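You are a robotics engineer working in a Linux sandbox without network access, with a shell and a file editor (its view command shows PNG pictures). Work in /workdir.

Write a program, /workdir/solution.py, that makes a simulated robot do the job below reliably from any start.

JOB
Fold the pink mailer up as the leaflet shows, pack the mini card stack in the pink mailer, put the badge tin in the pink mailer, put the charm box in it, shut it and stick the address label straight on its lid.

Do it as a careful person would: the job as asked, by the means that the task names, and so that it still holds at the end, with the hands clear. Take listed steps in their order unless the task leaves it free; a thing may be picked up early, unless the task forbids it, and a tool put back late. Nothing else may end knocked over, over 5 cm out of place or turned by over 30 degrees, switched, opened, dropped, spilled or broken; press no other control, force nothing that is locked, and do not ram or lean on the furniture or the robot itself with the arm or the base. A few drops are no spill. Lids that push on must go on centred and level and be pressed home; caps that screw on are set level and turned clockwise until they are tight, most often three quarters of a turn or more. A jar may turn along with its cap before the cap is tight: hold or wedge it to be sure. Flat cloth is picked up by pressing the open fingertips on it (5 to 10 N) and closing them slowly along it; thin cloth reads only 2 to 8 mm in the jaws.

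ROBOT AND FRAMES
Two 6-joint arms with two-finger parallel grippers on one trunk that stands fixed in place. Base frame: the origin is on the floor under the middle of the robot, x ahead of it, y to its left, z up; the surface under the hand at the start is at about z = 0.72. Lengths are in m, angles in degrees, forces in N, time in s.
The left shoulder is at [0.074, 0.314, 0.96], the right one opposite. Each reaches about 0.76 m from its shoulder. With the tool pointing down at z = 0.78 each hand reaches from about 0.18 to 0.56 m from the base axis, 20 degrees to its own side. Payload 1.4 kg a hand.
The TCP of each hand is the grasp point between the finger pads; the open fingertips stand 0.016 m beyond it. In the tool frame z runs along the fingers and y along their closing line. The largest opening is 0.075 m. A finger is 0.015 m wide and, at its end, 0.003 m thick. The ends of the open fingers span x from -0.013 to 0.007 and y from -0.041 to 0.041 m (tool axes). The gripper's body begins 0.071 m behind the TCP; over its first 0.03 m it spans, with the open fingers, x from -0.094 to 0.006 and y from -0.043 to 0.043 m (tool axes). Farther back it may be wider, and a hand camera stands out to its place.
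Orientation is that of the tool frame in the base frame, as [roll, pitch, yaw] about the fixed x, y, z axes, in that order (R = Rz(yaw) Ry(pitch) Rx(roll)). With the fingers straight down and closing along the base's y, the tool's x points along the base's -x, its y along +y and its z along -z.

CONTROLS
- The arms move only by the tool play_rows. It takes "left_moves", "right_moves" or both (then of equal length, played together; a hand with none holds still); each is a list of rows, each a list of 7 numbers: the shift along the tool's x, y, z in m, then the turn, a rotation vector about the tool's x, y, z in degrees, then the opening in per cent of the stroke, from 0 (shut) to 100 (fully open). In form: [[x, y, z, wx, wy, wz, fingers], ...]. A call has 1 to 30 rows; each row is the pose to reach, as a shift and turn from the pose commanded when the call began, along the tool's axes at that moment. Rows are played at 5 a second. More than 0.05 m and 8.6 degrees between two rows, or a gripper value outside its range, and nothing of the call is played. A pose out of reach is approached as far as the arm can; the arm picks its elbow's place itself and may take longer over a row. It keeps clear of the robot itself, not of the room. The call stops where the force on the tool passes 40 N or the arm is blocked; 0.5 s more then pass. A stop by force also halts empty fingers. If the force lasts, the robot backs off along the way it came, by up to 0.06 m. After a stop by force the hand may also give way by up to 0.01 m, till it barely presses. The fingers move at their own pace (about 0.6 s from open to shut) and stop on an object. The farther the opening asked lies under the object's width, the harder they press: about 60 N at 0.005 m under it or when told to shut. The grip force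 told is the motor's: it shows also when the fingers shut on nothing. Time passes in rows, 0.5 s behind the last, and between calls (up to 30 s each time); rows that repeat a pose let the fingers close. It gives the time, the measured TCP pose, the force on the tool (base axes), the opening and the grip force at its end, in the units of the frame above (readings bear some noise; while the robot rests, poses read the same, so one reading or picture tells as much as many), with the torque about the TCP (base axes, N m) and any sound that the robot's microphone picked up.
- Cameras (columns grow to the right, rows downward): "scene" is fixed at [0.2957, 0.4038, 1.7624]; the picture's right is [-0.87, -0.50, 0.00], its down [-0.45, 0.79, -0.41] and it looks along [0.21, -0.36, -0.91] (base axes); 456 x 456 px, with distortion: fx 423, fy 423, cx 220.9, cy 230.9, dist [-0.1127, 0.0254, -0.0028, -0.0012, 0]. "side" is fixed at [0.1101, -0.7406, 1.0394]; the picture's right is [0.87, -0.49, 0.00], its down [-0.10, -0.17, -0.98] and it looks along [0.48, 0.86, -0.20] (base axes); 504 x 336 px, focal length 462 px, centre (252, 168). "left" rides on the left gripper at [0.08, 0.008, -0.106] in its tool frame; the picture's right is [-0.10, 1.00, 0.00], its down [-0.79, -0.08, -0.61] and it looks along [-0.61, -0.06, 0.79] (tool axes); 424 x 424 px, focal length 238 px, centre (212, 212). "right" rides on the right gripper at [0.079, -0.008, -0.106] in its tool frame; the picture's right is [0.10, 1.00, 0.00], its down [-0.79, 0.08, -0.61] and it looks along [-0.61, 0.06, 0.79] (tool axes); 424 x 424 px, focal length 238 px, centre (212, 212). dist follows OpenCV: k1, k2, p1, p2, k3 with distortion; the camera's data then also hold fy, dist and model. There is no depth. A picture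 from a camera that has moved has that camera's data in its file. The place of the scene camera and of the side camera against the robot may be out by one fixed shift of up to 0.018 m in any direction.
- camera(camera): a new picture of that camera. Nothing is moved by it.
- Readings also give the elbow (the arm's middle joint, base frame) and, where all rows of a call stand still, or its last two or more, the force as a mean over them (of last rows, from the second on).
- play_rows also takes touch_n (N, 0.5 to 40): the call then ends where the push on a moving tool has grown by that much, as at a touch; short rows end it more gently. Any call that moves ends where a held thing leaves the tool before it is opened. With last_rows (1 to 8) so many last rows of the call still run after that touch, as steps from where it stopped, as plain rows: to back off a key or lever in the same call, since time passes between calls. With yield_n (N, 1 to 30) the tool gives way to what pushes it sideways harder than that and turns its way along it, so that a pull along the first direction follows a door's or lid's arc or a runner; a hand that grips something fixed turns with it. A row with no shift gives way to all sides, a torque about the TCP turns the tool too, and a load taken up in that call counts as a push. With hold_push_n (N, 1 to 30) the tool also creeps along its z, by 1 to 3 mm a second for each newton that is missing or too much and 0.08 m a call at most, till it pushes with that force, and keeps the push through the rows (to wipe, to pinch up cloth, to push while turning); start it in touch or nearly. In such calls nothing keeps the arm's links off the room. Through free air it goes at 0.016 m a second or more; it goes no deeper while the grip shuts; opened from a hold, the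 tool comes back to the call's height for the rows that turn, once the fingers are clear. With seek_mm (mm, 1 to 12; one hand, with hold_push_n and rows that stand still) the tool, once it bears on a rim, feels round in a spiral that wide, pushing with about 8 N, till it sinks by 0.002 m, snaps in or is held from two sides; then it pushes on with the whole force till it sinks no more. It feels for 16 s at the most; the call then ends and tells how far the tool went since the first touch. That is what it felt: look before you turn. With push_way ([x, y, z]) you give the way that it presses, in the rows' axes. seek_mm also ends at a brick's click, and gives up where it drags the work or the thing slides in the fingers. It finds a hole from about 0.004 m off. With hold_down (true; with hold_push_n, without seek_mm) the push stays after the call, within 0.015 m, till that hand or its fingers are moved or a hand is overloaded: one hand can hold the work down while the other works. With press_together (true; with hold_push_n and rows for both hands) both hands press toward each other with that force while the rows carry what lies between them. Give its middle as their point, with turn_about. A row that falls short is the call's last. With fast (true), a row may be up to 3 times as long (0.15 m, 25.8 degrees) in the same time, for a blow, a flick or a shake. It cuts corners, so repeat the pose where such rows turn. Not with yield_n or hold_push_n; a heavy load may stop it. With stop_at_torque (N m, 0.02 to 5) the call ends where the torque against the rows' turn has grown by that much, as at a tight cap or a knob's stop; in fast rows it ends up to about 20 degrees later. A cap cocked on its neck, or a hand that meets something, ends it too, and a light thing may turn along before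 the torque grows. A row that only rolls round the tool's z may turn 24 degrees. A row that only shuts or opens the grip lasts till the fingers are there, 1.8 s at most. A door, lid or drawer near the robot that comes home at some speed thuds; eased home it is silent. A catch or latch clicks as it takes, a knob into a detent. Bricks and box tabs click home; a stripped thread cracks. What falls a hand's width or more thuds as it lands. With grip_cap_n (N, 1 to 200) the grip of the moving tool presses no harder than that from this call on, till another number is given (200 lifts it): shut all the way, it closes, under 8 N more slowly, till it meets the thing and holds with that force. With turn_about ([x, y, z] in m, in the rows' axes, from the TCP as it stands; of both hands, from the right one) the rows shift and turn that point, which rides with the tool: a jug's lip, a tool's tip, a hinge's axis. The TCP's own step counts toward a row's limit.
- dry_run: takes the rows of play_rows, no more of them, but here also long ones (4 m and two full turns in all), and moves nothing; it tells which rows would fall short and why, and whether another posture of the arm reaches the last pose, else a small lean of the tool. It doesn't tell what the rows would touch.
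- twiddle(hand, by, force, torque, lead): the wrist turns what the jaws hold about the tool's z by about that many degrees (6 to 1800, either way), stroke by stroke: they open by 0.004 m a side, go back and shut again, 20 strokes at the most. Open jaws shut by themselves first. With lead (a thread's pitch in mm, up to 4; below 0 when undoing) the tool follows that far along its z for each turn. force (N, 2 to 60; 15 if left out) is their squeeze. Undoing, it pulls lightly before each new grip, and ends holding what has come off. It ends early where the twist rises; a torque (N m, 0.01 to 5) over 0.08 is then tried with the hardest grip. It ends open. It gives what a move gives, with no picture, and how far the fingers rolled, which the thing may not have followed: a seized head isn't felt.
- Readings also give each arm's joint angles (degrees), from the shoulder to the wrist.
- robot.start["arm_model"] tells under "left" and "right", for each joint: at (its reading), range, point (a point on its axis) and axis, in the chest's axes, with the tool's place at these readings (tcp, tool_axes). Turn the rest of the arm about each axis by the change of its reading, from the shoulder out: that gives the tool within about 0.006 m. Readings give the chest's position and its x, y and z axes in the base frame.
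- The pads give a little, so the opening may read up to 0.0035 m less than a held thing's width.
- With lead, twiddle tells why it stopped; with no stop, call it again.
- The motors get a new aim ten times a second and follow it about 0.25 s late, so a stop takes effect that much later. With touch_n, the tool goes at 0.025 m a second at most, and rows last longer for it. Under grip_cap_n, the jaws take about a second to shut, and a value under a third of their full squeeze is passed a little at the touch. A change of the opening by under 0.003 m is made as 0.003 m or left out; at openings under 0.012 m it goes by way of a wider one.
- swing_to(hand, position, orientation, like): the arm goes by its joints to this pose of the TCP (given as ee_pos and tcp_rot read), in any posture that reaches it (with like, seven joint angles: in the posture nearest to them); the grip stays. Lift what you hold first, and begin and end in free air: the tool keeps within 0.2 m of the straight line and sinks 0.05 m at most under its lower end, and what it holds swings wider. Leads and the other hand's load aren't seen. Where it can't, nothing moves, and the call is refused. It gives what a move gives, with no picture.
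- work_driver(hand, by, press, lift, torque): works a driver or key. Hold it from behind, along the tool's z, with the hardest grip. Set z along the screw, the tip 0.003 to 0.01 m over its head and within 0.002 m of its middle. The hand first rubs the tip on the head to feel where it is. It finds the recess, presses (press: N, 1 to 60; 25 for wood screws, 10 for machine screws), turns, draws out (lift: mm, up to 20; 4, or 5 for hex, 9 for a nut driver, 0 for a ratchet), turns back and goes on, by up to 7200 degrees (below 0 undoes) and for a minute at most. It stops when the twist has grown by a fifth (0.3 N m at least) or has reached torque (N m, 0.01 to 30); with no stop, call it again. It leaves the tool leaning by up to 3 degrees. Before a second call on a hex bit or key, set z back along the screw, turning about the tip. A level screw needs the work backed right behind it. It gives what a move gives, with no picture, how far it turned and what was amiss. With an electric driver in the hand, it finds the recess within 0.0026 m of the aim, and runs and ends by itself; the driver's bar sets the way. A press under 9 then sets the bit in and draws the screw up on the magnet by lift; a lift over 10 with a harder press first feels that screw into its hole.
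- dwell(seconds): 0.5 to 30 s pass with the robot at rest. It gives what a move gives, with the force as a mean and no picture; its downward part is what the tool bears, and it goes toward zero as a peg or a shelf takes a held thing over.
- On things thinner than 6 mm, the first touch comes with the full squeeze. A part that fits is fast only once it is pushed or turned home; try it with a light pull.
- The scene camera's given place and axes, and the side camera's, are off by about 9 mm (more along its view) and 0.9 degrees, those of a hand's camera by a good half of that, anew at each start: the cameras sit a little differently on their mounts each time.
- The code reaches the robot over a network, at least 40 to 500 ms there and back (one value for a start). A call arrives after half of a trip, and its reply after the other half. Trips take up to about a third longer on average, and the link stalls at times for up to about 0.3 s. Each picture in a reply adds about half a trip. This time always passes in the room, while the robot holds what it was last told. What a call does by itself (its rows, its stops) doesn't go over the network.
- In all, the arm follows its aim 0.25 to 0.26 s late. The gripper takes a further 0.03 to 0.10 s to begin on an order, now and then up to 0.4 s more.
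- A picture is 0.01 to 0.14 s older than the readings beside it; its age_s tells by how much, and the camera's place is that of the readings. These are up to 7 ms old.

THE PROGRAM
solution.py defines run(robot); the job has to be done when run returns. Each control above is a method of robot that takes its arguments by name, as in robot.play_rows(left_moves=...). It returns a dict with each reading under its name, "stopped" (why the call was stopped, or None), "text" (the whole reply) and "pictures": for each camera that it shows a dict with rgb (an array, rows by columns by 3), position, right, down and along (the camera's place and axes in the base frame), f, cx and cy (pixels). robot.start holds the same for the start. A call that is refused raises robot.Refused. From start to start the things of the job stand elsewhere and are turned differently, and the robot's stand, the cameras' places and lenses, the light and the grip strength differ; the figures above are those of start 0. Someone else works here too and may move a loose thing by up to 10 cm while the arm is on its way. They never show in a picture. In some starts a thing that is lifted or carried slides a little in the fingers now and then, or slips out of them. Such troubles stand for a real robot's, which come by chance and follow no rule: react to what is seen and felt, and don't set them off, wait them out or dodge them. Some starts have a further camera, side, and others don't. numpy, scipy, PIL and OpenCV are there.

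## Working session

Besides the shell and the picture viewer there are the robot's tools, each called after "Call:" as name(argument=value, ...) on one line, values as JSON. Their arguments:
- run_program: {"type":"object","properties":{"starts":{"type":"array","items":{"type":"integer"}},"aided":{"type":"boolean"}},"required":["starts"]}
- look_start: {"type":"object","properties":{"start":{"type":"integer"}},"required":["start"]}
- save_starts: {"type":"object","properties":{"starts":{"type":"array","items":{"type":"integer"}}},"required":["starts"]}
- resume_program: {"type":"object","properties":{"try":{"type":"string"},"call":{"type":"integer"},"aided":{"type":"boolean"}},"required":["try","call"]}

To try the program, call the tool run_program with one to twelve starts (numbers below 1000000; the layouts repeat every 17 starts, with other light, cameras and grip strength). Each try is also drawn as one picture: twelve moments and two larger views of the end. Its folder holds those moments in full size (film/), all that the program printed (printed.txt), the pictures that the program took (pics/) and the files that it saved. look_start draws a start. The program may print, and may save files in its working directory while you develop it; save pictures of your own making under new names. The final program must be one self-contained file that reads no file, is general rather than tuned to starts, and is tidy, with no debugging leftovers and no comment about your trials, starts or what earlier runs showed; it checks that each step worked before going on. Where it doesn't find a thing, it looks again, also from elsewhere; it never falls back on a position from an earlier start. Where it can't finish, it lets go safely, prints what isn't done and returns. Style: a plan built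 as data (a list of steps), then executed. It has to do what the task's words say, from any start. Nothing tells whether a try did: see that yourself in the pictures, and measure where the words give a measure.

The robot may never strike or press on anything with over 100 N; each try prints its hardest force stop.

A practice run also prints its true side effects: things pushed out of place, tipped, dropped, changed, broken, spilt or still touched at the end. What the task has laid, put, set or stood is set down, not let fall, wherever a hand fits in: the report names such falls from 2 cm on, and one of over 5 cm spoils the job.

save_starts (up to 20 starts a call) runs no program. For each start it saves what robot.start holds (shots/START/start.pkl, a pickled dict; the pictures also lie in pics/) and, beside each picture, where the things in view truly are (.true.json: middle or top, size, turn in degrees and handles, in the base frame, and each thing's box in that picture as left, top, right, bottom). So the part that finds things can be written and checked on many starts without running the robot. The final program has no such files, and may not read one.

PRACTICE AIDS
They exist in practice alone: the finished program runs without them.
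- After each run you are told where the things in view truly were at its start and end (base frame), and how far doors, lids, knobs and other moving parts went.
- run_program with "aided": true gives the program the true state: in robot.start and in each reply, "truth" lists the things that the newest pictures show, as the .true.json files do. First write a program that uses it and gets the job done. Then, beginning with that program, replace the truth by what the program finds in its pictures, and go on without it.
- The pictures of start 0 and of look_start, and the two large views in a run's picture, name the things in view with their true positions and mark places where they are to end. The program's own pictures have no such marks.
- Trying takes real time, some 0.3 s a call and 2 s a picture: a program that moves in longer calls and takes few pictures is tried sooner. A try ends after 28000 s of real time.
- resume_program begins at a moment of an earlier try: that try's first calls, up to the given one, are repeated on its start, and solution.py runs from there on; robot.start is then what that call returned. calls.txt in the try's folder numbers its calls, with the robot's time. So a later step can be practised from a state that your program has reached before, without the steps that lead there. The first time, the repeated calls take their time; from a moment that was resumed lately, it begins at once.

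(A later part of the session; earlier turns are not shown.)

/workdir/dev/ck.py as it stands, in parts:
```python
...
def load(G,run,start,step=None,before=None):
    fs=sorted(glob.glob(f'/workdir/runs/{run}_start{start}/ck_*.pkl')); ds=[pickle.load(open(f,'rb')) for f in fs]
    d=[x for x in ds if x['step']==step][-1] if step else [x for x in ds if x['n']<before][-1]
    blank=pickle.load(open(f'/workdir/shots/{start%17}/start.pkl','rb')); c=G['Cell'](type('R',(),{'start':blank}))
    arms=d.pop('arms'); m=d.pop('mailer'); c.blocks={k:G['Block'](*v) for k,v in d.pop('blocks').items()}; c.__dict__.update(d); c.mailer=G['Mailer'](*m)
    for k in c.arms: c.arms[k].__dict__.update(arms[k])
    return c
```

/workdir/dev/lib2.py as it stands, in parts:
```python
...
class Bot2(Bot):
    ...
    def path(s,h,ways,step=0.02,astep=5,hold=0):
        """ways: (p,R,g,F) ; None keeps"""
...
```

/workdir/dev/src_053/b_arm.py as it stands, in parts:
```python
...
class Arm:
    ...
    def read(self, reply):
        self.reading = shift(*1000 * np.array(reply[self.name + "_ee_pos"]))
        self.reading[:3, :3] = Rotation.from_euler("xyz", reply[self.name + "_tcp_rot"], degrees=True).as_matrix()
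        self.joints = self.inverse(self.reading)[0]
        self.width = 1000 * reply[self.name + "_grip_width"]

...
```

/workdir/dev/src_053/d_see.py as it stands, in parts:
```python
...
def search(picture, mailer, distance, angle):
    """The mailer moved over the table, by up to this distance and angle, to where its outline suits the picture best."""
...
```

```bash
cd /workdir; ls runs/053_start119/pics | grep png | tail -32 | tr '\n' ' '; echo; ls runs/053_start131/pics | grep png | tail -32 | tr '\n' ' '; echo; ls runs/053_start132/pics | grep png | tail -32| tr '\n' ' '; echo; head -c 600 runs/053_start119/calls.txt; awk '$0 ~ /9[6-9][0-9]\.[0-9]/' runs/053_start119/calls.txt | cut -c1-150 | tail -40; cat src/c_cell.py
```

```text
431_right.png 459_right.png 463_left.png 471_left.png 478_left.png 480_scene.png 483_left.png 485_scene.png 489_left.png 496_left.png 503_left.png 507_left.png 514_left.png 520_left.png 524_right.png 528_left.png 540_left.png 543_left.png 547_right.png 558_right.png 562_right.png 566_left.png 580_left.png 584_right.png 589_left.png 619_right.png 622_right.png 625_right.png 635_left.png 645_scene.png 648_left.png 657_scene.png 
495_scene.png 502_right.png 509_right.png 511_scene.png 514_right.png 516_scene.png 519_right.png 522_right.png 526_left.png 533_left.png 539_left.png 544_left.png 550_left.png 556_left.png 560_right.png 564_left.png 577_left.png 580_left.png 584_right.png 596_right.png 600_left.png 604_right.png 618_right.png 623_left.png 627_right.png 654_right.png 657_right.png 661_right.png 671_left.png 681_scene.png 685_left.png 694_scene.png 
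433_right.png 437_left.png 447_left.png 454_right.png 457_right.png 460_right.png 465_left.png 473_left.png 499_left.png 502_left.png 506_right.png 516_right.png 523_left.png 527_right.png 552_right.png 558_left.png 560_scene.png 563_right.png 565_scene.png 566_scene.png 567_scene.png 570_right.png 572_scene.png 573_scene.png 574_scene.png 577_right.png 579_scene.png 580_scene.png 581_scene.png 584_right.png 586_scene.png 587_scene.png 
1 1.2 s play_rows
2 2.6 s play_rows
3 2.6 s camera
4 6.5 s camera
5 7.1 s camera
6 10.8 s play_rows
7 11.9 s dwell
8 11.9 s camera
9 15.9 s play_rows
10 16.9 s dwell
11 17.0 s camera
12 21.9 s play_rows
13 23.0 s dwell
14 23.1 s camera
15 29.3 s play_rows
16 30.4 s dwell
17 31.4 s dwell
18 31.5 s camera
19 38.1 s play_rows
20 39.2 s dwell
21 39.2 s camera
22 42.4 s play_rows
23 43.5 s dwell
24 43.5 s camera
25 47.3 s play_rows
26 48.3 s dwell
27 48.4 s camera
28 53.1 s play_rows
29 56.5 s play_rows
30 57.6 s dwell
31 57.7 s camera
32 61.6 s play_rows
33 62.6 s dwell
34 62.7 s camera
35 68.8 s 411 965.0 s play_rows
412 968.6 s play_rows
413 969.7 s dwell
414 969.7 s camera
415 972.4 s play_rows
416 975.8 s play_rows
417 977.8 s play_rows
418 984.8 s play_rows
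419 988.4 s play_rows
420 989.4 s dwell
421 989.5 s camera
422 993.8 s play_rows
423 995.0 s play_rows
424 996.1 s play_rows
425 999.1 s play_rows
# ---------------------------------------------------------------- moving

Stage = namedtuple("Stage", "poses opening mailer touches cost force other", defaults=((), 0.0, FREE, None))
ALONE = ()
ATTITUDES = np.concatenate([attitude(*grid(range(0, 360, 20), np.arange(count) * 360 / count, [lean]))
                            for lean, count in ((0, 1), (12, 6), (24, 12), (36, 16), (48, 18), (60, 22), (70, 24), (80, 24))])
UP = vec(0, 0, 1)
PARK = {s: shift(270, s * 520, 950) @ attitude(s * 20) for s in SIDE}


def pick(stage, index):
    """A stage reduced to some of its variants."""
    return stage._replace(**{field: np.asarray(getattr(stage, field))[index] for field, depth in (("poses", 2), ("cost", 0), ("force", 1))
                             if np.ndim(getattr(stage, field)) > depth})


def picks(stages, indices):
    return [pick(stage, index) for stage, index in zip(stages, indices)]


def ways_of(stages):
    return [Way(stage.poses, stage.opening, stage.force) for stage in stages]


def apart(points, centres, radii):
    """How far each point lies from the nearest of some balls."""
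    squares = (points ** 2).sum(-1)[..., None] + (centres ** 2).sum(-1) - 2 * points @ centres.T
    return (np.sqrt(np.abs(squares)) - radii).min(-1)


def persist(move, meanwhile=lambda: None):
    """Take a move up again, a few times at most, when the robot ends it because the card leaves a finger."""
    for _ in range(3):
        with suppress(Slipped):
            return move()
        meanwhile()
    return move()


class Cell:
    """The robot and what is known of the things round it."""

    def __init__(self, robot):
        self.robot = robot
        self.arms = {side: Arm(side, robot.start) for side in SIDE}
        self.mailer = None
        self.station = None     # the place that suits the present work best
        self.locked = set()     # the hinges that cannot turn any more
        self.blocks = {}        # what the arms keep clear of
        self.places = {}        # where the other things were last seen
        self.packed = {}        # where the things lie in the mailer, in its frame
        self.carried = None     # the hand that carries a thing, and the stages in which it took it
        self.casts = {}         # each camera's colour cast
        self.scene_error = np.zeros(6)
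        self.time = robot.start["time_s"]
        self.clicks = 0
        self.attempt = 0        # how often the present step has failed
        self.effort = 0.0       # what speaks against the move that was planned last
        self.caution = 0.0      # added to the distance that the arms keep from the robot itself

    def call(self, control, **arguments):
        try:
            reply = getattr(self.robot, control)(**arguments)
        except self.robot.Refused as refusal:
            raise Trouble(f"the robot refused a call ({refusal})") from refusal
        if "time_s" in reply:
            self.time = reply["time_s"]
            for arm in self.arms.values():
                arm.read(reply)
        self.clicks += "click" in reply.get("text", "")
        return reply

    def lock(self, angles):
        self.mailer = self.mailer.folded(angles)
        self.locked |= set(angles)

    def wait(self, seconds):
        self.call("dwell", seconds=seconds)

    def anchor(self, side):
        """Make the commanded pose the one where the hand is, after a call that did not run to its end."""
        arm = self.arms[side]
        arm.command, arm.aim, arm.force, arm.drift = arm.reading, arm.joints, FREE, np.zeros(6)
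        with suppress(Trouble):
            self.call("swing_to", hand=arm.name, position=(arm.command[:3, 3] / 1000).tolist(),
                      orientation=Rotation.from_matrix(arm.command[:3, :3]).as_euler("xyz", degrees=True).tolist())

    def play(self, tracks, **options):
        """Play, for one hand or both, lists of (joint angles, opening, force)."""
        count = max(map(len, tracks.values()))
        limit = vec(49, 8.4) * (3 if options.get("fast") else 1)
        last = {side: self.arms[side].command for side in tracks}
        rows = []
        for i in range(count):
            steps, grips = {}, {}
            for side, track in tracks.items():
                joints, grips[side], force = track[min(i, len(track) - 1)]
                steps[side] = six_of(inv(last[side]) @ self.arms[side].compensated(joints, force))
            parts = int(max((np.linalg.norm(step.reshape(2, 3), axis=1) / limit).max() for step in steps.values())) + 1
            rows += [{side: (last[side] @ pose_of(steps[side] * (k + 1) / parts), grips[side]) for side in tracks} for k in range(parts)]
            last = {side: pose for side, (pose, _) in rows[-1].items()}
        for chunk in (rows[i:i + 30] for i in range(0, len(rows), 30)):
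            moves = {}
            for side in tracks:
                arm = self.arms[side]
                moves[arm.name + "_moves"] = [[*(six_of(inv(arm.command) @ row[side][0]) / (1000, 1000, 1000, 1, 1, 1)).tolist(),
                                               float(np.clip(row[side][1] * 100 / OPEN, 0, 100))] for row in chunk]
            reply = self.call("play_rows", **moves, **options)
            for side, (pose, grip) in chunk[-1].items():
                self.arms[side].command, self.arms[side].grip = pose, grip
            if reply["stopped"] or any("out of reach" in key for key in reply):
                for side in SIDE if reply["stopped"] else tracks:
                    self.anchor(side)
                if reply["stopped"]:
                    raise (Slipped if "left the tool" in reply["stopped"] else Trouble)(f"a move ended early ({reply['stopped']})")
                self.caution = min(self.caution + 10, 30)
                raise OutOfReach("a move fell short")

    def track(self, side, ways, pace, after=()):
        """Rows along straight lines through the ways, `pace` millimetres apart at most, from here or after other rows."""
        arm = self.arms[side]
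        joints, grip, force = after[-1] if after else (arm.aim, arm.grip, arm.force)
        pose, rows = arm.true_links(joints)[-1], []
        for way in ways:
            goal = pose if way.pose is None else way.pose
            step = six_of(shift(*-FINGERTIP) @ inv(pose) @ goal @ shift(*FINGERTIP))
            push = way.force - force
            sizes = np.linalg.norm([step[:3], step[3:], push[:3]], axis=1) / (pace, min(0.9 * pace, 24), 5)
            count = int(sizes.max() + 0.999) or 1
            new_grip = grip if way.grip is None else way.grip
            for share in np.arange(1, count + 1) / count:
                joints = arm.nearest(pose @ about(FINGERTIP, pose_of(step * share)))
                rows.append((joints, new_grip if new_grip < grip else grip + (new_grip - grip) * share, force + push * share))
            pose, grip, force = goal, new_grip, force + push
        return rows

    def move(self, side, *ways, pace=10, rest=0, **options):
        rows = self.track(side, ways, pace)
        self.play({side: rows + rows[-1:] * rest}, **options)

    def margins(self, side, joints, stage, at_least=-np.inf):
        """By how much the arm keeps the distance that it should from each thing, for one posture or several."""
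        arm, other = self.arms[side], self.arms[-side]
        centres, radii = arm.balls(arm.true_links(joints), stage.opening)
        aimed = arm.balls(arm.links(arm.strained(joints, stage.force)), stage.opening)[0]
        gaps = {"table": (centres[..., 2] - TABLE, np.clip(0.2 * (BEHIND_TIP - 30), -6, 12)),
                "beam": (np.minimum(BEAM.distance(centres), BEAM.distance(aimed) - self.caution), 18)}
        gaps.update({name: (block.distance(centres), np.clip(BEHIND_TIP / 2, 8, 22))
                     for name, block in self.blocks.items() if name not in stage.touches})
        if stage.other is not ALONE:
            theirs, opening, force = stage.other or (other.aim, other.grip, other.force)
            gaps["other arm"] = (np.minimum(apart(centres, *other.balls(other.true_links(theirs), opening)),
                                            apart(aimed, *other.balls(other.links(other.strained(theirs, force)), opening))
                                            - self.caution), np.where(BEHIND_TIP < 200, 16, 26) - 2 * min(self.attempt, 2))
        if stage.mailer is not None:
            fingers = BEHIND_TIP < 75
            gap = np.empty(centres.shape[:-1])
            gap[..., fingers] = stage.mailer.distance(centres[..., fingers, :], stage.touches)
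            gap[..., ~fingers] = stage.mailer.distance(centres[..., ~fingers, :])
            gaps["mailer"] = (gap + 7 * np.minimum(gap - radii, 0), np.clip(0.25 * (BEHIND_TIP - 14), -3, 14))
        return {name: (gap - radii - np.maximum(wanted, at_least)).min(-1) * (2 if name in ("beam", "other arm") else 1)
                for name, (gap, wanted) in gaps.items()}

    def rate(self, side, stage):
        """Joint angles of a stage's poses, and what speaks against each of them (infinite where it is impossible)."""
        joints, room = self.arms[side].solve(stage.poses)
        cost = np.where(room > 1, stage.cost + np.maximum(9 - room, 0) ** 2 / 4, np.inf)
        possible = np.flatnonzero(np.isfinite(cost))
        for among in (possible[i:i + 150] for i in range(0, len(possible), 150)):
            some = pick(stage, among)
            short = np.maximum(-np.array(list(self.margins(side, joints[among], some).values())), 0)
            cost[among] += np.where(short.max(0) < 12, (short ** 2).sum(0) / 4, np.inf)
            cost[among] += (self.arms[side].lag(joints[among], some.force) / 65) ** 4
        return joints, cost

    def rate_alike(self, side, stages):
        """Like `rate` for the last of some stages, but with the worst cost of the same variant in any of them."""
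        solved = [self.arms[side].solve(stage.poses) for stage in stages]
        total = np.where(np.min([room for _, room in solved], axis=0) > 1, 0, np.inf)
        for (before, _), (after, _) in zip(solved, solved[1:]):
            total[np.abs(after - before).max(1) > 100] = np.inf
        for stage in stages:
            among = np.flatnonzero(np.isfinite(total))
            if len(among):
                total[among] = np.maximum(total[among], self.rate(side, pick(stage, among))[1])
        return solved[-1][0], total

    def choose(self, side, stages):
        """Of several variants of a move, each given as one pose in every stage, the one that keeps clearest."""
        return picks(stages, self.thread(side, stages, len(stages) - 1))

    def thread(self, side, stages, alike=0):
        """Which pose to take from each stage, so that the arm keeps clear and moves least on the way through them.

        The first `alike` stages take the same variant as the one that follows them.
        """
        layers, total, before = [], np.zeros(1), None
        for stage in stages[alike:]:
            joints, cost = self.rate_alike(side, stages[:alike + 1]) if before is None else self.rate(side, stage)
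            among = np.flatnonzero(np.isfinite(cost))
            if not len(among):
                raise Trouble(f"no clear way for the {SIDE[side]} hand")
            joints = joints[among]
            step = np.zeros((len(among), 1))
            if before is not None:
                step = ((joints ** 2).sum(1)[:, None] + (before ** 2).sum(1) - 2 * joints @ before.T) / 250
            sums = np.where(step < 25, step + np.maximum(step - 3, 0) ** 2 / 2, np.inf) + total
            layers.append((among, sums.argmin(1)))
            total, before = sums.min(1) + cost[among], joints
            if not np.isfinite(total).any():
                raise Trouble(f"no smooth way for the {SIDE[side]} hand")
        index, chosen, self.effort = total.argmin(), [], total.min()
        for among, previous in layers[::-1]:
            chosen.insert(0, among[index])
            index = previous[index]
        return chosen[:1] * alike + chosen

    def follow(self, side, stages, **options):
        self.move(side, *ways_of(stages), **options)

    def insist(self, side, *ways, **options):
        """Go through ways in which the fingers may lose touch with the card; the other hand renews its hold when that stops the robot."""
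        holder = self.arms[-side]
        hold = Way(holder.target, holder.grip, holder.force)
        for way in ways:
            persist(partial(self.move, side, way, **options), partial(self.move, -side, hold, pace=6))

    def route(self, side, goal, opening):
        """Corners of a path, straight in the joints, that keeps clear of everything."""
        arm = self.arms[side]
        start = arm.aim

        def margins(joints):
            return np.min(list(self.margins(side, joints, Stage(None, opening, self.mailer), 14).values()), axis=0)

        def advance(a, b):
            """The share of the way from a to b that is clear; less room will do near the path's two ends."""
            shares = np.linspace(0, 1, int(np.abs(b - a).max() / 2.5) + 2)
            path = a + np.outer(shares, b - a)
            need = np.min([np.full(len(path), 4.0)] + [m - 2 + 0.4 * np.abs(path - end).max(1) for end, m in ends], axis=0)
            blocked = np.flatnonzero(margins(path) < need)
            return shares[max(blocked[0] - 2, 0)] if len(blocked) else 1.0

        def grow(tree, toward, most):
            branch = min(tree, key=lambda nodes: np.linalg.norm(nodes[-1] - toward))
            step = toward - branch[-1]
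            step *= min(1, most / (np.linalg.norm(step) + 1e-6))
            share = advance(branch[-1], branch[-1] + step)
            if share:
                tree.append(branch + [branch[-1] + share * step])
            return share

        ends = list(zip((start, goal), margins(np.array([start, goal]))))
        trees, random = ([[start]], [[goal]]), np.random.default_rng(0)
        anchors = np.array([start, goal, (start + goal) / 2, arm.solve(PARK[side])[0]])
        joined = grow(trees[0], goal, np.inf) == 1
        for i in range(1500):
            if joined:
                break
            sample = anchors[random.integers(4)] + random.normal(size=6) * random.uniform(5, 35) + vec(0, -12, 0, 0, 0, 0)
            if grow(trees[i % 2], np.clip(sample, JOINT_RANGE[0] + (5, 5, 10, 5, 15, 5), JOINT_RANGE[1] - (5, 5, 5, 5, 15, 5)), 40):
                joined = grow(trees[1 - i % 2], trees[i % 2][-1][-1], np.inf) == 1
        if not joined:
            raise Trouble(f"no free path for the {arm.name} hand")
        nodes = trees[0][-1] + trees[1][-1][-2::-1]
        corners = [nodes.pop(0)]
        while nodes:
            skipped = next((i for i in range(len(nodes) - 1, 0, -1) if advance(corners[-1], nodes[i]) == 1), 0)
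            corners.append(nodes[skipped])
            nodes = nodes[skipped + 1:]
        return corners

    def travel(self, side, pose, grip=None, pace=12, tries=3):
        """Go through free air to a pose."""
        arm = self.arms[side]
        grip = arm.grip if grip is None else grip
        corners = self.route(side, arm.solve(pose)[0], max(grip, arm.grip))
        rows = []
        for a, b in zip(corners, corners[1:]):
            count = int(np.linalg.norm((b - a) * (1.5, 1.5, 1.5, 1, 1, 0.8)) / pace) + 2
            shares = np.arange(1, count + 1) / count
            rows += [(a + (b - a) * share, grip, FREE) for share in 0.5 * shares + 0.25 * (1 - cos(180 * shares))]
        try:
            self.play({side: rows}, fast=True)
            if np.linalg.norm((arm.reading - arm.command)[:3, 3]) > 35:
                self.anchor(side)
                raise OutOfReach(f"the {arm.name} hand has not arrived")
        except OutOfReach:
            if tries == 1:
                raise
            self.travel(side, pose, grip, pace, tries - 1)

    def park(self, side):
        if np.abs(self.arms[side].target - PARK[side]).max() > 5:
            self.travel(side, PARK[side])

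    def park_both(self):
        for side in SIDE:
            self.park(side)
```

View /workdir/runs/053_start119/film.png

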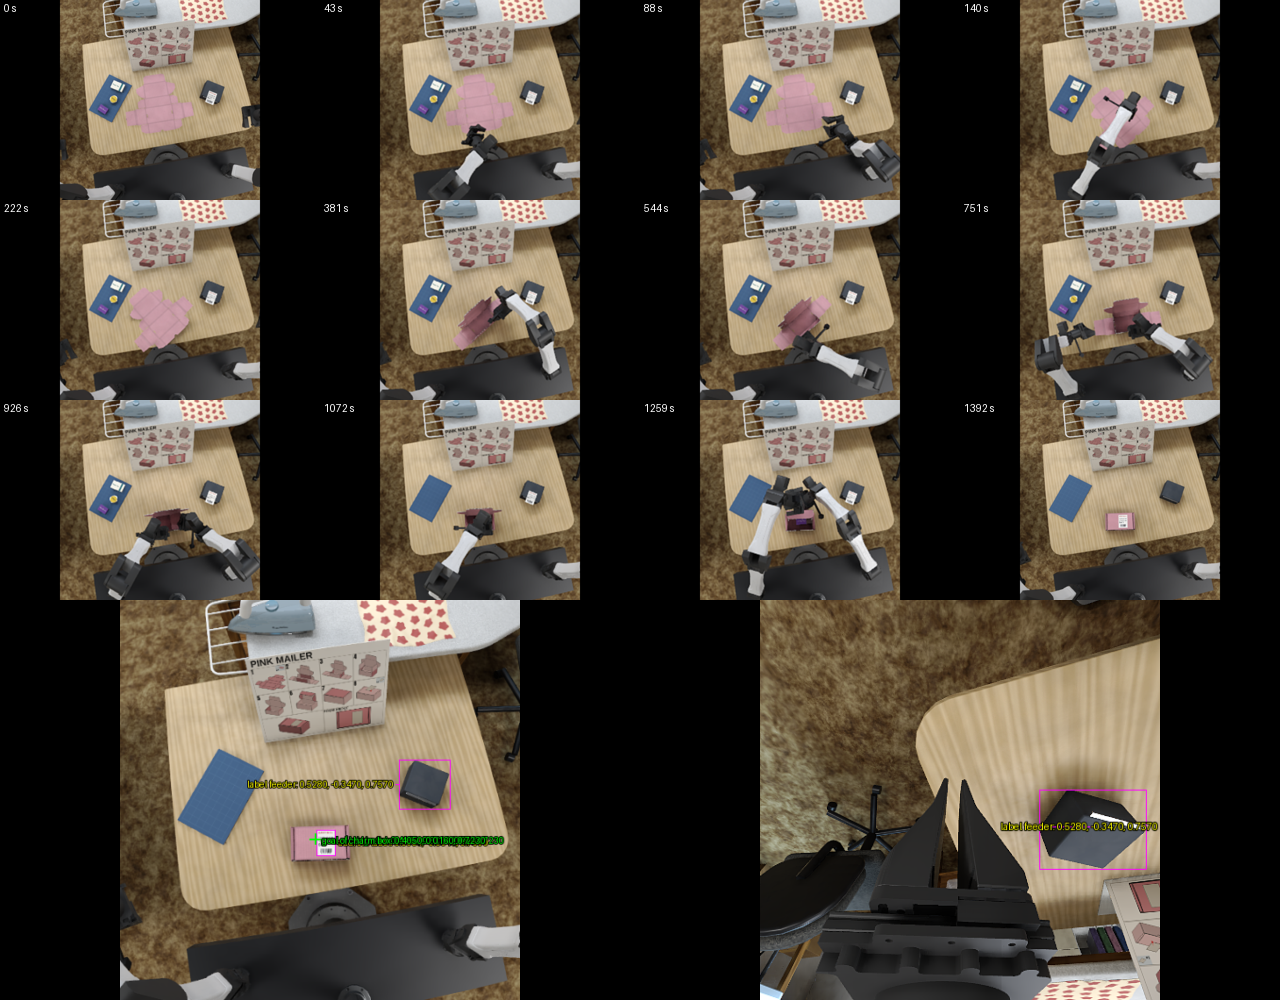

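```bash
cd /workdir; R=runs/053_start119/pics; python3 mont.py v/a.png 5 0.75 $R/463_left.png $R/471_left.png $R/478_left.png $R/483_left.png $R/489_left.png $R/496_left.png $R/503_left.png $R/514_left.png $R/520_left.png $R/625_right.png; R=runs/053_start131/pics; ls $R | grep png | tail -40 | head -9 | tr '\n' ' '; cat mont.py | head -20
```

```text
432_left.png 435_left.png 439_right.png 451_right.png 457_left.png 461_right.png 489_right.png 493_right.png 495_scene.png import sys, cv2, numpy as np
def mont(files, out, cols=4, scale=1.0, labels=None):
    ims=[cv2.imread(f) if isinstance(f,str) else f for f in files]
    ims=[cv2.resize(i,None,fx=scale,fy=scale,interpolation=cv2.INTER_CUBIC) for i in ims]
    h=max(i.shape[0] for i in ims); w=max(i.shape[1] for i in ims)
    rows=(len(ims)+cols-1)//cols
    M=np.zeros((rows*h,cols*w,3),np.uint8)
    for k,i in enumerate(ims):
        r,c=divmod(k,cols); M[r*h:r*h+i.shape[0],c*w:c*w+i.shape[1]]=i
        t=labels[k] if labels else (files[k][-28:] if isinstance(files[k],str) else str(k))
        cv2.putText(M,t,(c*w+3,r*h+14),0,0.45,(0,255,255),1)
    cv2.imwrite(out,M)
if __name__=='__main__':
    mont(sys.argv[4:],sys.argv[1],int(sys.argv[2]),float(sys.argv[3]))
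```

View /workdir/v/a.png

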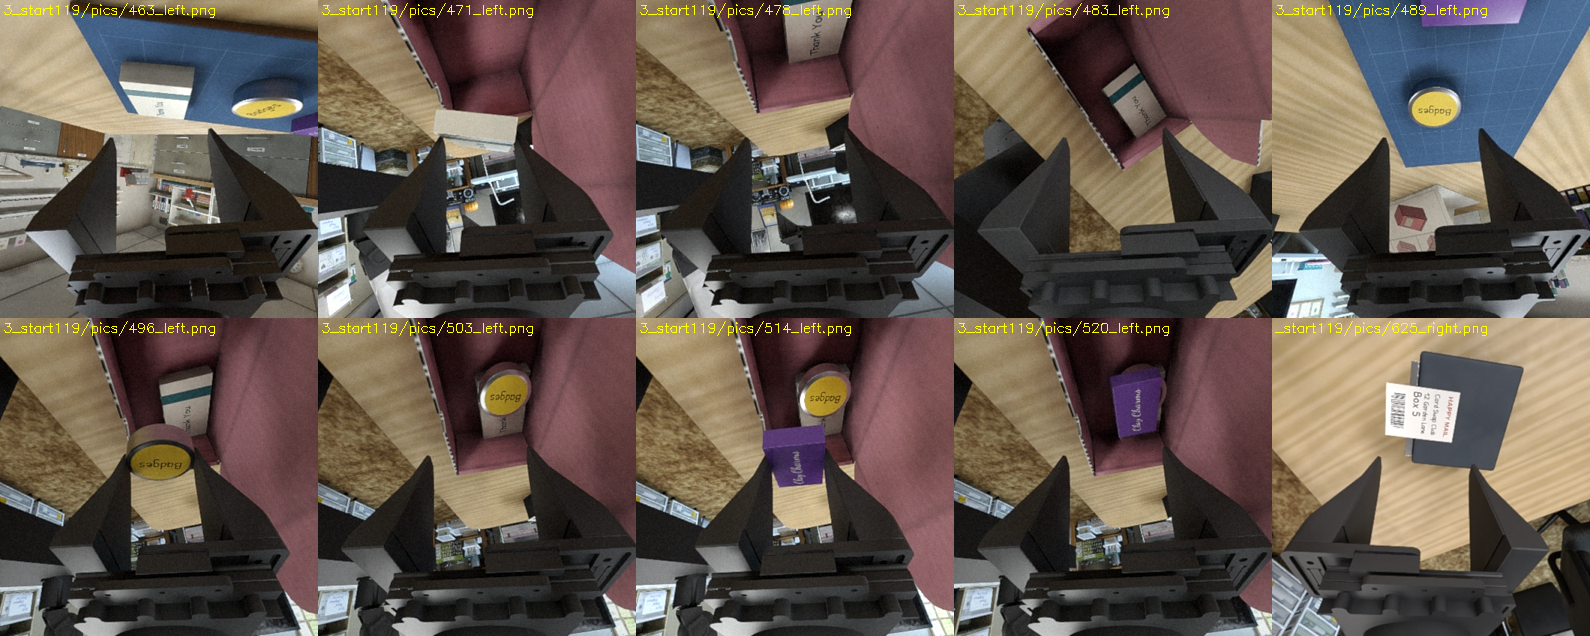

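```bash
cd /workdir; R=runs/053_start131/pics; python3 mont.py v/a.png 5 0.75 $R/493_right.png $R/502_right.png $R/509_right.png $R/514_right.png $R/522_right.png $R/526_left.png $R/533_left.png $R/539_left.png $R/550_left.png $R/556_left.png
cat > /tmp/nods.py <<'E'
import json,glob,re,sys,numpy as np
for d in sorted(glob.glob('/workdir/runs/053_start*')):
    pr=open(d+'/printed.txt').read()
    print(d[-8:], [l for l in pr.splitlines() if 'pack the mini' in l][:1])
E
python3 /tmp/nods.py; cat $R/502_right.json | head -30; sed -n 1,200p src/a_geom.py | grep -n "def skimming" -A14; grep -n "def skimming" -A12 src/*.py;  grep -n "def attitude" -A8 src/*.py
```

```text
start119 ['1001 s: trouble as I tried to pack the mini card stack: the mini card stack is not seen in the mailer']
start120 ['1018 s: done: pack the mini card stack']
start121 ['1124 s: done: pack the mini card stack']
start122 ['1044 s: done: pack the mini card stack']
start125 ['1133 s: done: pack the mini card stack']
start126 ['997 s: done: pack the mini card stack']
start127 ['1276 s: done: pack the mini card stack']
start129 ['1089 s: done: pack the mini card stack']
start131 ['1158 s: trouble as I tried to pack the mini card stack: the mini card stack is not seen in the mailer']
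start132 ['1176 s: trouble as I tried to pack the mini card stack: the left hand cannot get at the mini card stack']
start133 ['1124 s: done: pack the mini card stack']
start134 ['1068 s: done: pack the mini card stack']
{"position": [0.3724, -0.1031, 0.8883], "right": [-0.9479, 0.1755, -0.2658], "down": [-0.2245, 0.2239, 0.9484], "along": [0.2259, 0.9587, -0.1729], "f": 238.4, "cx": 212.0, "cy": 212.0, "age_s": 0.034}src/f_fold.py:47:def skimming(attitudes, point, finger=0, opening=0.0):
src/f_fold.py-48-    """Poses with a fingertip over this point and the finger's lowest part at its height."""
src/f_fold.py-49-    poses = placed(attitudes, point, fingertip(finger, opening))
src/f_fold.py-50-    centres, radii = gripper_balls(opening, 0)
src/f_fold.py-51-    end = (BEHIND_TIP[:len(radii)] < 12) & (finger * centres[:, 1] >= 0)
src/f_fold.py-52-    return shift(z=point[2] - (apply(poses, centres[end])[..., 2] - radii[end]).min(-1)) @ poses
src/f_fold.py-53-
src/f_fold.py-54-
src/f_fold.py-55-def aside(mailer, side, poses):
src/f_fold.py-56-    """A cost that keeps a hand's body on its own side of the mailer."""
src/f_fold.py-57-    return np.maximum(200 - side * apply(inv(mailer.pose) @ poses, vec(-30, 0, -130))[..., 1], 0) / 100
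src/f_fold.py-58-
src/f_fold.py-59-
src/a_geom.py:112:def attitude(fin, toward=0.0, lean=0.0):
src/a_geom.py-113-    """Fingers down with the gripper's body toward `fin`, then tipped by `lean` toward `toward`."""
src/a_geom.py-114-    return turn(2, toward) @ turn(1, -np.asarray(lean)) @ turn(2, np.subtract(fin, toward)) @ turn(1, 180)
src/a_geom.py-115-
src/a_geom.py-116-
src/a_geom.py-117-def grid(*ranges):
src/a_geom.py-118-    """All combinations of the given values, one array for each range."""
src/a_geom.py-119-    return [a.ravel() for a in np.meshgrid(*[np.asarray(r, float) for r in ranges], indexing="ij")]
src/a_geom.py-120-
```

View /workdir/v/a.png

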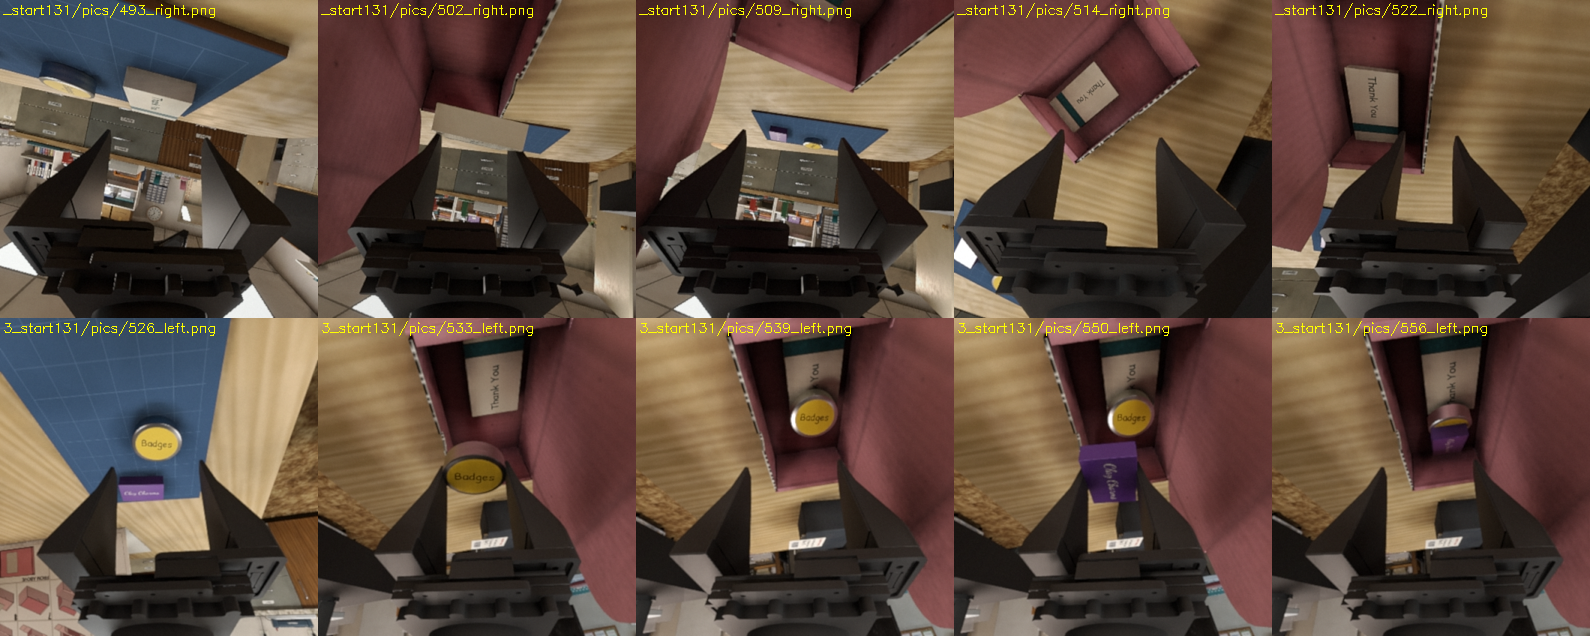

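```bash
cd /workdir; cat > /tmp/nods.py <<'E'
import json,glob,re,sys,numpy as np,os
for d in sorted(glob.glob('/workdir/runs/053_start*')):
    pr=open(d+'/printed.txt').read()
    t0=float(re.search(r'(\d+) s: done: roll the right',pr).group(1))
    m=re.search(r'(\d+) s: done: pack the charm',pr); t1=float(m.group(1)) if m else 1e9
    cams=[float(l.split()[1]) for l in open(d+'/calls.txt') if 'camera' in l]
    js=sorted(f for f in glob.glob(d+'/pics/*.json') if not os.path.basename(f).startswith('000'))
    out=[]
    for t,f in zip(cams,js):
        if t0+0.6<t<t1+1:
            j=json.load(open(f))
            if 'scene' in f: out.append('S'); continue
            out.append('%s:%d'%(os.path.basename(f)[:5],np.degrees(np.arccos(-j['along'][2]))-37.6))
    print(d[-3:],len(cams),len(js),' '.join(out))
E
python3 /tmp/nods.py; R=runs/053_start132/pics; python3 mont.py v/a.png 4 0.9 $R/558_left.png $R/560_scene.png $R/563_right.png $R/567_scene.png; grep -n "def overlooking" -A22 src/d_see.py; grep -n "def arranged" -B42 -A40 src/f_fold.py
```

```text
119 102 102 463_l:47 471_l:41 478_l:42 S 483_l:-19 S 489_l:20 496_l:21 503_l:21 507_l:18 514_l:21 520_l:22
120 100 100 478_l:16 485_l:16 491_l:15 494_l:16 501_l:15 507_l:15 510_l:14 516_l:15 522_l:15
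121 114 114 517_l:26 524_l:27 530_l:27 533_l:27 539_l:27 545_l:27 548_l:26 555_l:27 561_l:27
122 107 107 499_l:20 506_l:21 512_l:21 515_l:15 522_l:14 528_l:14 531_l:14 537_l:14 543_l:14
125 115 115 518_r:0 522_r:0 526_l:24 529_l:24 535_l:24 S 542_l:24 545_l:13 551_l:17 558_l:17 562_l:17 569_l:17 575_l:17
126 102 102 479_l:20 485_l:21 491_l:20 494_l:20 500_l:20 507_l:21 510_l:13 516_l:14 522_l:14
127 124 124 550_r:-19 554_l:29 557_l:28 564_l:29 570_l:29 573_l:29 579_l:29 585_l:29 589_l:28 592_l:27 598_l:30 604_l:29
129 111 111 492_r:-1 495_r:0 499_l:14 506_l:15 512_l:15 515_l:14 521_l:15 527_l:15 531_l:13 538_l:15 544_l:15
131 108 108 493_r:58 S 502_r:42 509_r:42 S 514_r:-20 S 519_r:3 522_r:1 526_l:13 533_l:13 539_l:14 544_l:15 550_l:14 556_l:14
132 110 110 558_l:22 S 563_r:-17 S S S 570_r:-16 S S S 577_r:-16 S S S 584_r:-16 S S
133 123 123 533_l:10 539_l:13 545_l:12 548_l:13 554_l:12 561_l:12 564_l:10 570_l:12 576_l:12
134 107 107 520_l:19 527_l:23 533_l:23 536_l:15 542_l:16 548_l:16 551_l:12 558_l:16 564_l:16
400:def overlooking(cell, side, point, distances, toward=(0, 0, -1)):
401-    """A pose from which a hand's camera looks at a point, as nearly in this direction as there is room."""
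402-    sights = ATTITUDES[:, :3, :3] @ LINE_OF_SIGHT @ unit(vec(*toward))
403-    return viewing(cell, side, point, distances, ATTITUDES[sights > cos(45)], 60 * (1 - sights[sights > cos(45)]))
404-
405-
406-def overviews(cell):
407-    """Pictures of the table: first the scene camera's, then those of the hands' cameras from several places."""
408-    cell.park_both()
409-    yield photograph(cell)
410-    for side in SIDE:
411-        for y in (400, 200, 0):
412-            cell.travel(side, overlooking(cell, side, vec(430, side * y, TABLE), (320, 280), (0.3, 0, -1)), OPEN)
413-            yield photograph(cell, side)
414-        cell.park(side)
303-    mailer, poses = cell.mailer.folded({}, np.eye(4)), flat_pose(*np.moveaxis(places, -1, 0))
304-    corners = np.concatenate([apply(frame, np.c_[outline, np.zeros(len(outline))]) for name, frame in mailer.frames().items()
305-                              for ends in [PANELS[name].outline] for outline in (ends, (ends + np.roll(ends, 1, 0)) / 2)])
306-    corners = apply(poses, corners[np.unique((corners / 14).round(), axis=0, return_index=True)[1]])
307-    gaps = [(block.distance(corners).min(-1) - {"address label": 35, "mat": 3}.get(name, 15)) * (0.7 if name == "mat" else 1)
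308-            for name, block in cell.blocks.items()]
309-    worked = np.array([mailer.point(name, 70, 0) for name in ("front wall", "left inner wall", "right inner wall")])
310-    gaps.append(apply(inv(cell.places["table's edge"]) @ poses, worked)[..., 0].min(-1) - 10)
311-    return (np.minimum(gaps, 0) ** 2).sum(0) / 4
312-
313-
314-def sweeping(cell, start, goal):
315-    """The worst crowding on the straight way between places."""
316-    return crowding(cell, start + (goal - start) * np.linspace(0, 1, 6).reshape(-1, 1, 1)).max(0)
317-
318-
319-def waypoint(cell, goal):
320-    """The pose to make for next: the goal, or one on a way to it that keeps the mailer off the other things."""
321-    start, end = place_of(cell.mailer.pose), place_of(goal)
322-    places = np.vstack([end, np.stack(grid(range(325, 446, 30), range(-230, 71, 25), range(-20, 41, 10)), 1)])
323-    legs = np.linalg.norm((places - [[start], [end]]) * (1, 1, 3), axis=2)
324-    crowded = np.maximum(sweeping(cell, start, places), sweeping(cell, places, end)) - crowding(cell, np.array([start, end])).max()
325-    best = (legs.sum(0) + 2 * np.maximum(crowded - 15, 0) + 20 * (legs[1] > 0) + 1000 * (legs[0] < 35) * (legs[1] > 0)).argmin()
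326-    return flat_pose(*places[best])
327-
328-
329-def good_places(cell, best):
330-    """Places that the mailer has room in, those first that are nearest to the best one and to where it is."""
331-    places = np.stack(grid(range(325, 446, 15), range(-230, 91, 20), range(-20, 41, 5)), 1)
332-    from_best, from_here = np.linalg.norm((places - [[place_of(best)], [place_of(cell.mailer.pose)]]) * (1, 1, 3), axis=2)
333-    costs, chosen = (from_best / 25) ** 2 + from_here / 40 + crowding(cell, places), []
334-    for i in np.argsort(costs):
335-        if costs[i] < costs.min() + 45 and all(remoteness(pose, flat_pose(*places[i])) > 32 for pose in chosen):
336-            chosen.append(flat_pose(*places[i]))
337-    return chosen
338-
339-
340-def bring_to(cell, station):
341-    cell.station = station
342-    slide(cell, good_places(cell, station)[0])
343-
344-
345:def arranged(cell, planner, sides):
346-    """Some work, planned; if the arms cannot do it well where the mailer stands, it is first slid to where they can."""
347-    mailer, work = cell.mailer, easiest(planner, sides)
348-    best, least = None, work.effort - EASY if work else np.inf
349-    for pose in good_places(cell, cell.station)[:40] if least > HARD - EASY else ():
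350-        cell.mailer = mailer.folded({}, pose)
351-        elsewhere = remoteness(mailer.pose, pose) > 22 and easiest(planner, sides)
352-        if elsewhere and elsewhere.effort < least:
353-            best, least = pose, elsewhere.effort
354-        if least < EASY:
355-            break
356-    cell.mailer = mailer
357-    if best is not None:
358-        slide(cell, best)
359-        work = easiest(planner, sides)
360-    if work is None:
361-        raise Trouble("the arms cannot get at the work")
362-    return work
363-
364-
365-def eased(cell, work, hinge, seconds):
366-    """Keep a panel at the end of its way for a while; gives the stages that let it spring back, and where it will rest."""
367-    cell.wait(seconds)
368-    rest = settled(work[-1].mailer.angles[hinge], seconds + 2)
369-    back = [(stage, stage.mailer.angles[hinge]) for stage in work[-2::-1] if stage.mailer.angles[hinge] > rest - 14]
370-    return [stage._replace(force=stage.force * np.clip((angle - rest) / (angle - settled(angle)), 0, 1)) for stage, angle in back], rest
371-
372-
373-def prying(mailer, panel, alongs, pin, rock=32, dip=2):
374-    """Stages in which one finger pins the card behind a crease while the other grips the panel's edge and takes it up."""
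375-    reach, start = PANELS[panel].outline[:, 0].max(), mailer.angles[panel]
376-    hinge = mailer.folded({panel: 0}).frames()[panel]
377-    fin, along, nod = grid((90, -90), alongs, range(-40, 41, 10))
378-    behind = min(OPEN - reach - 1, 16)
379-
380-    def stage(tilt, gripped=False, height=0.0, force=pin, share=1.0):
381-        angle = start + max(tilt, 0) * (1 + behind / reach) * gripped
382-        width = reach * cos(angle - tilt) + behind * cos(tilt) - 3 if gripped else OPEN
383-        pivot = hinge @ shift(-behind, along, CARD / 2 + height)
384-        poses = pivot @ turn(1, -tilt) @ shift(width / 2 + 3, 0, 6 * np.abs(sin(nod))) @ turn(0, nod) @ attitude(fin) @ shift(*-FINGERTIP)
385-        load = wrench(-force * UP, share * (pivot[:, :3, 3] - apply(poses, FINGERTIP)))
```

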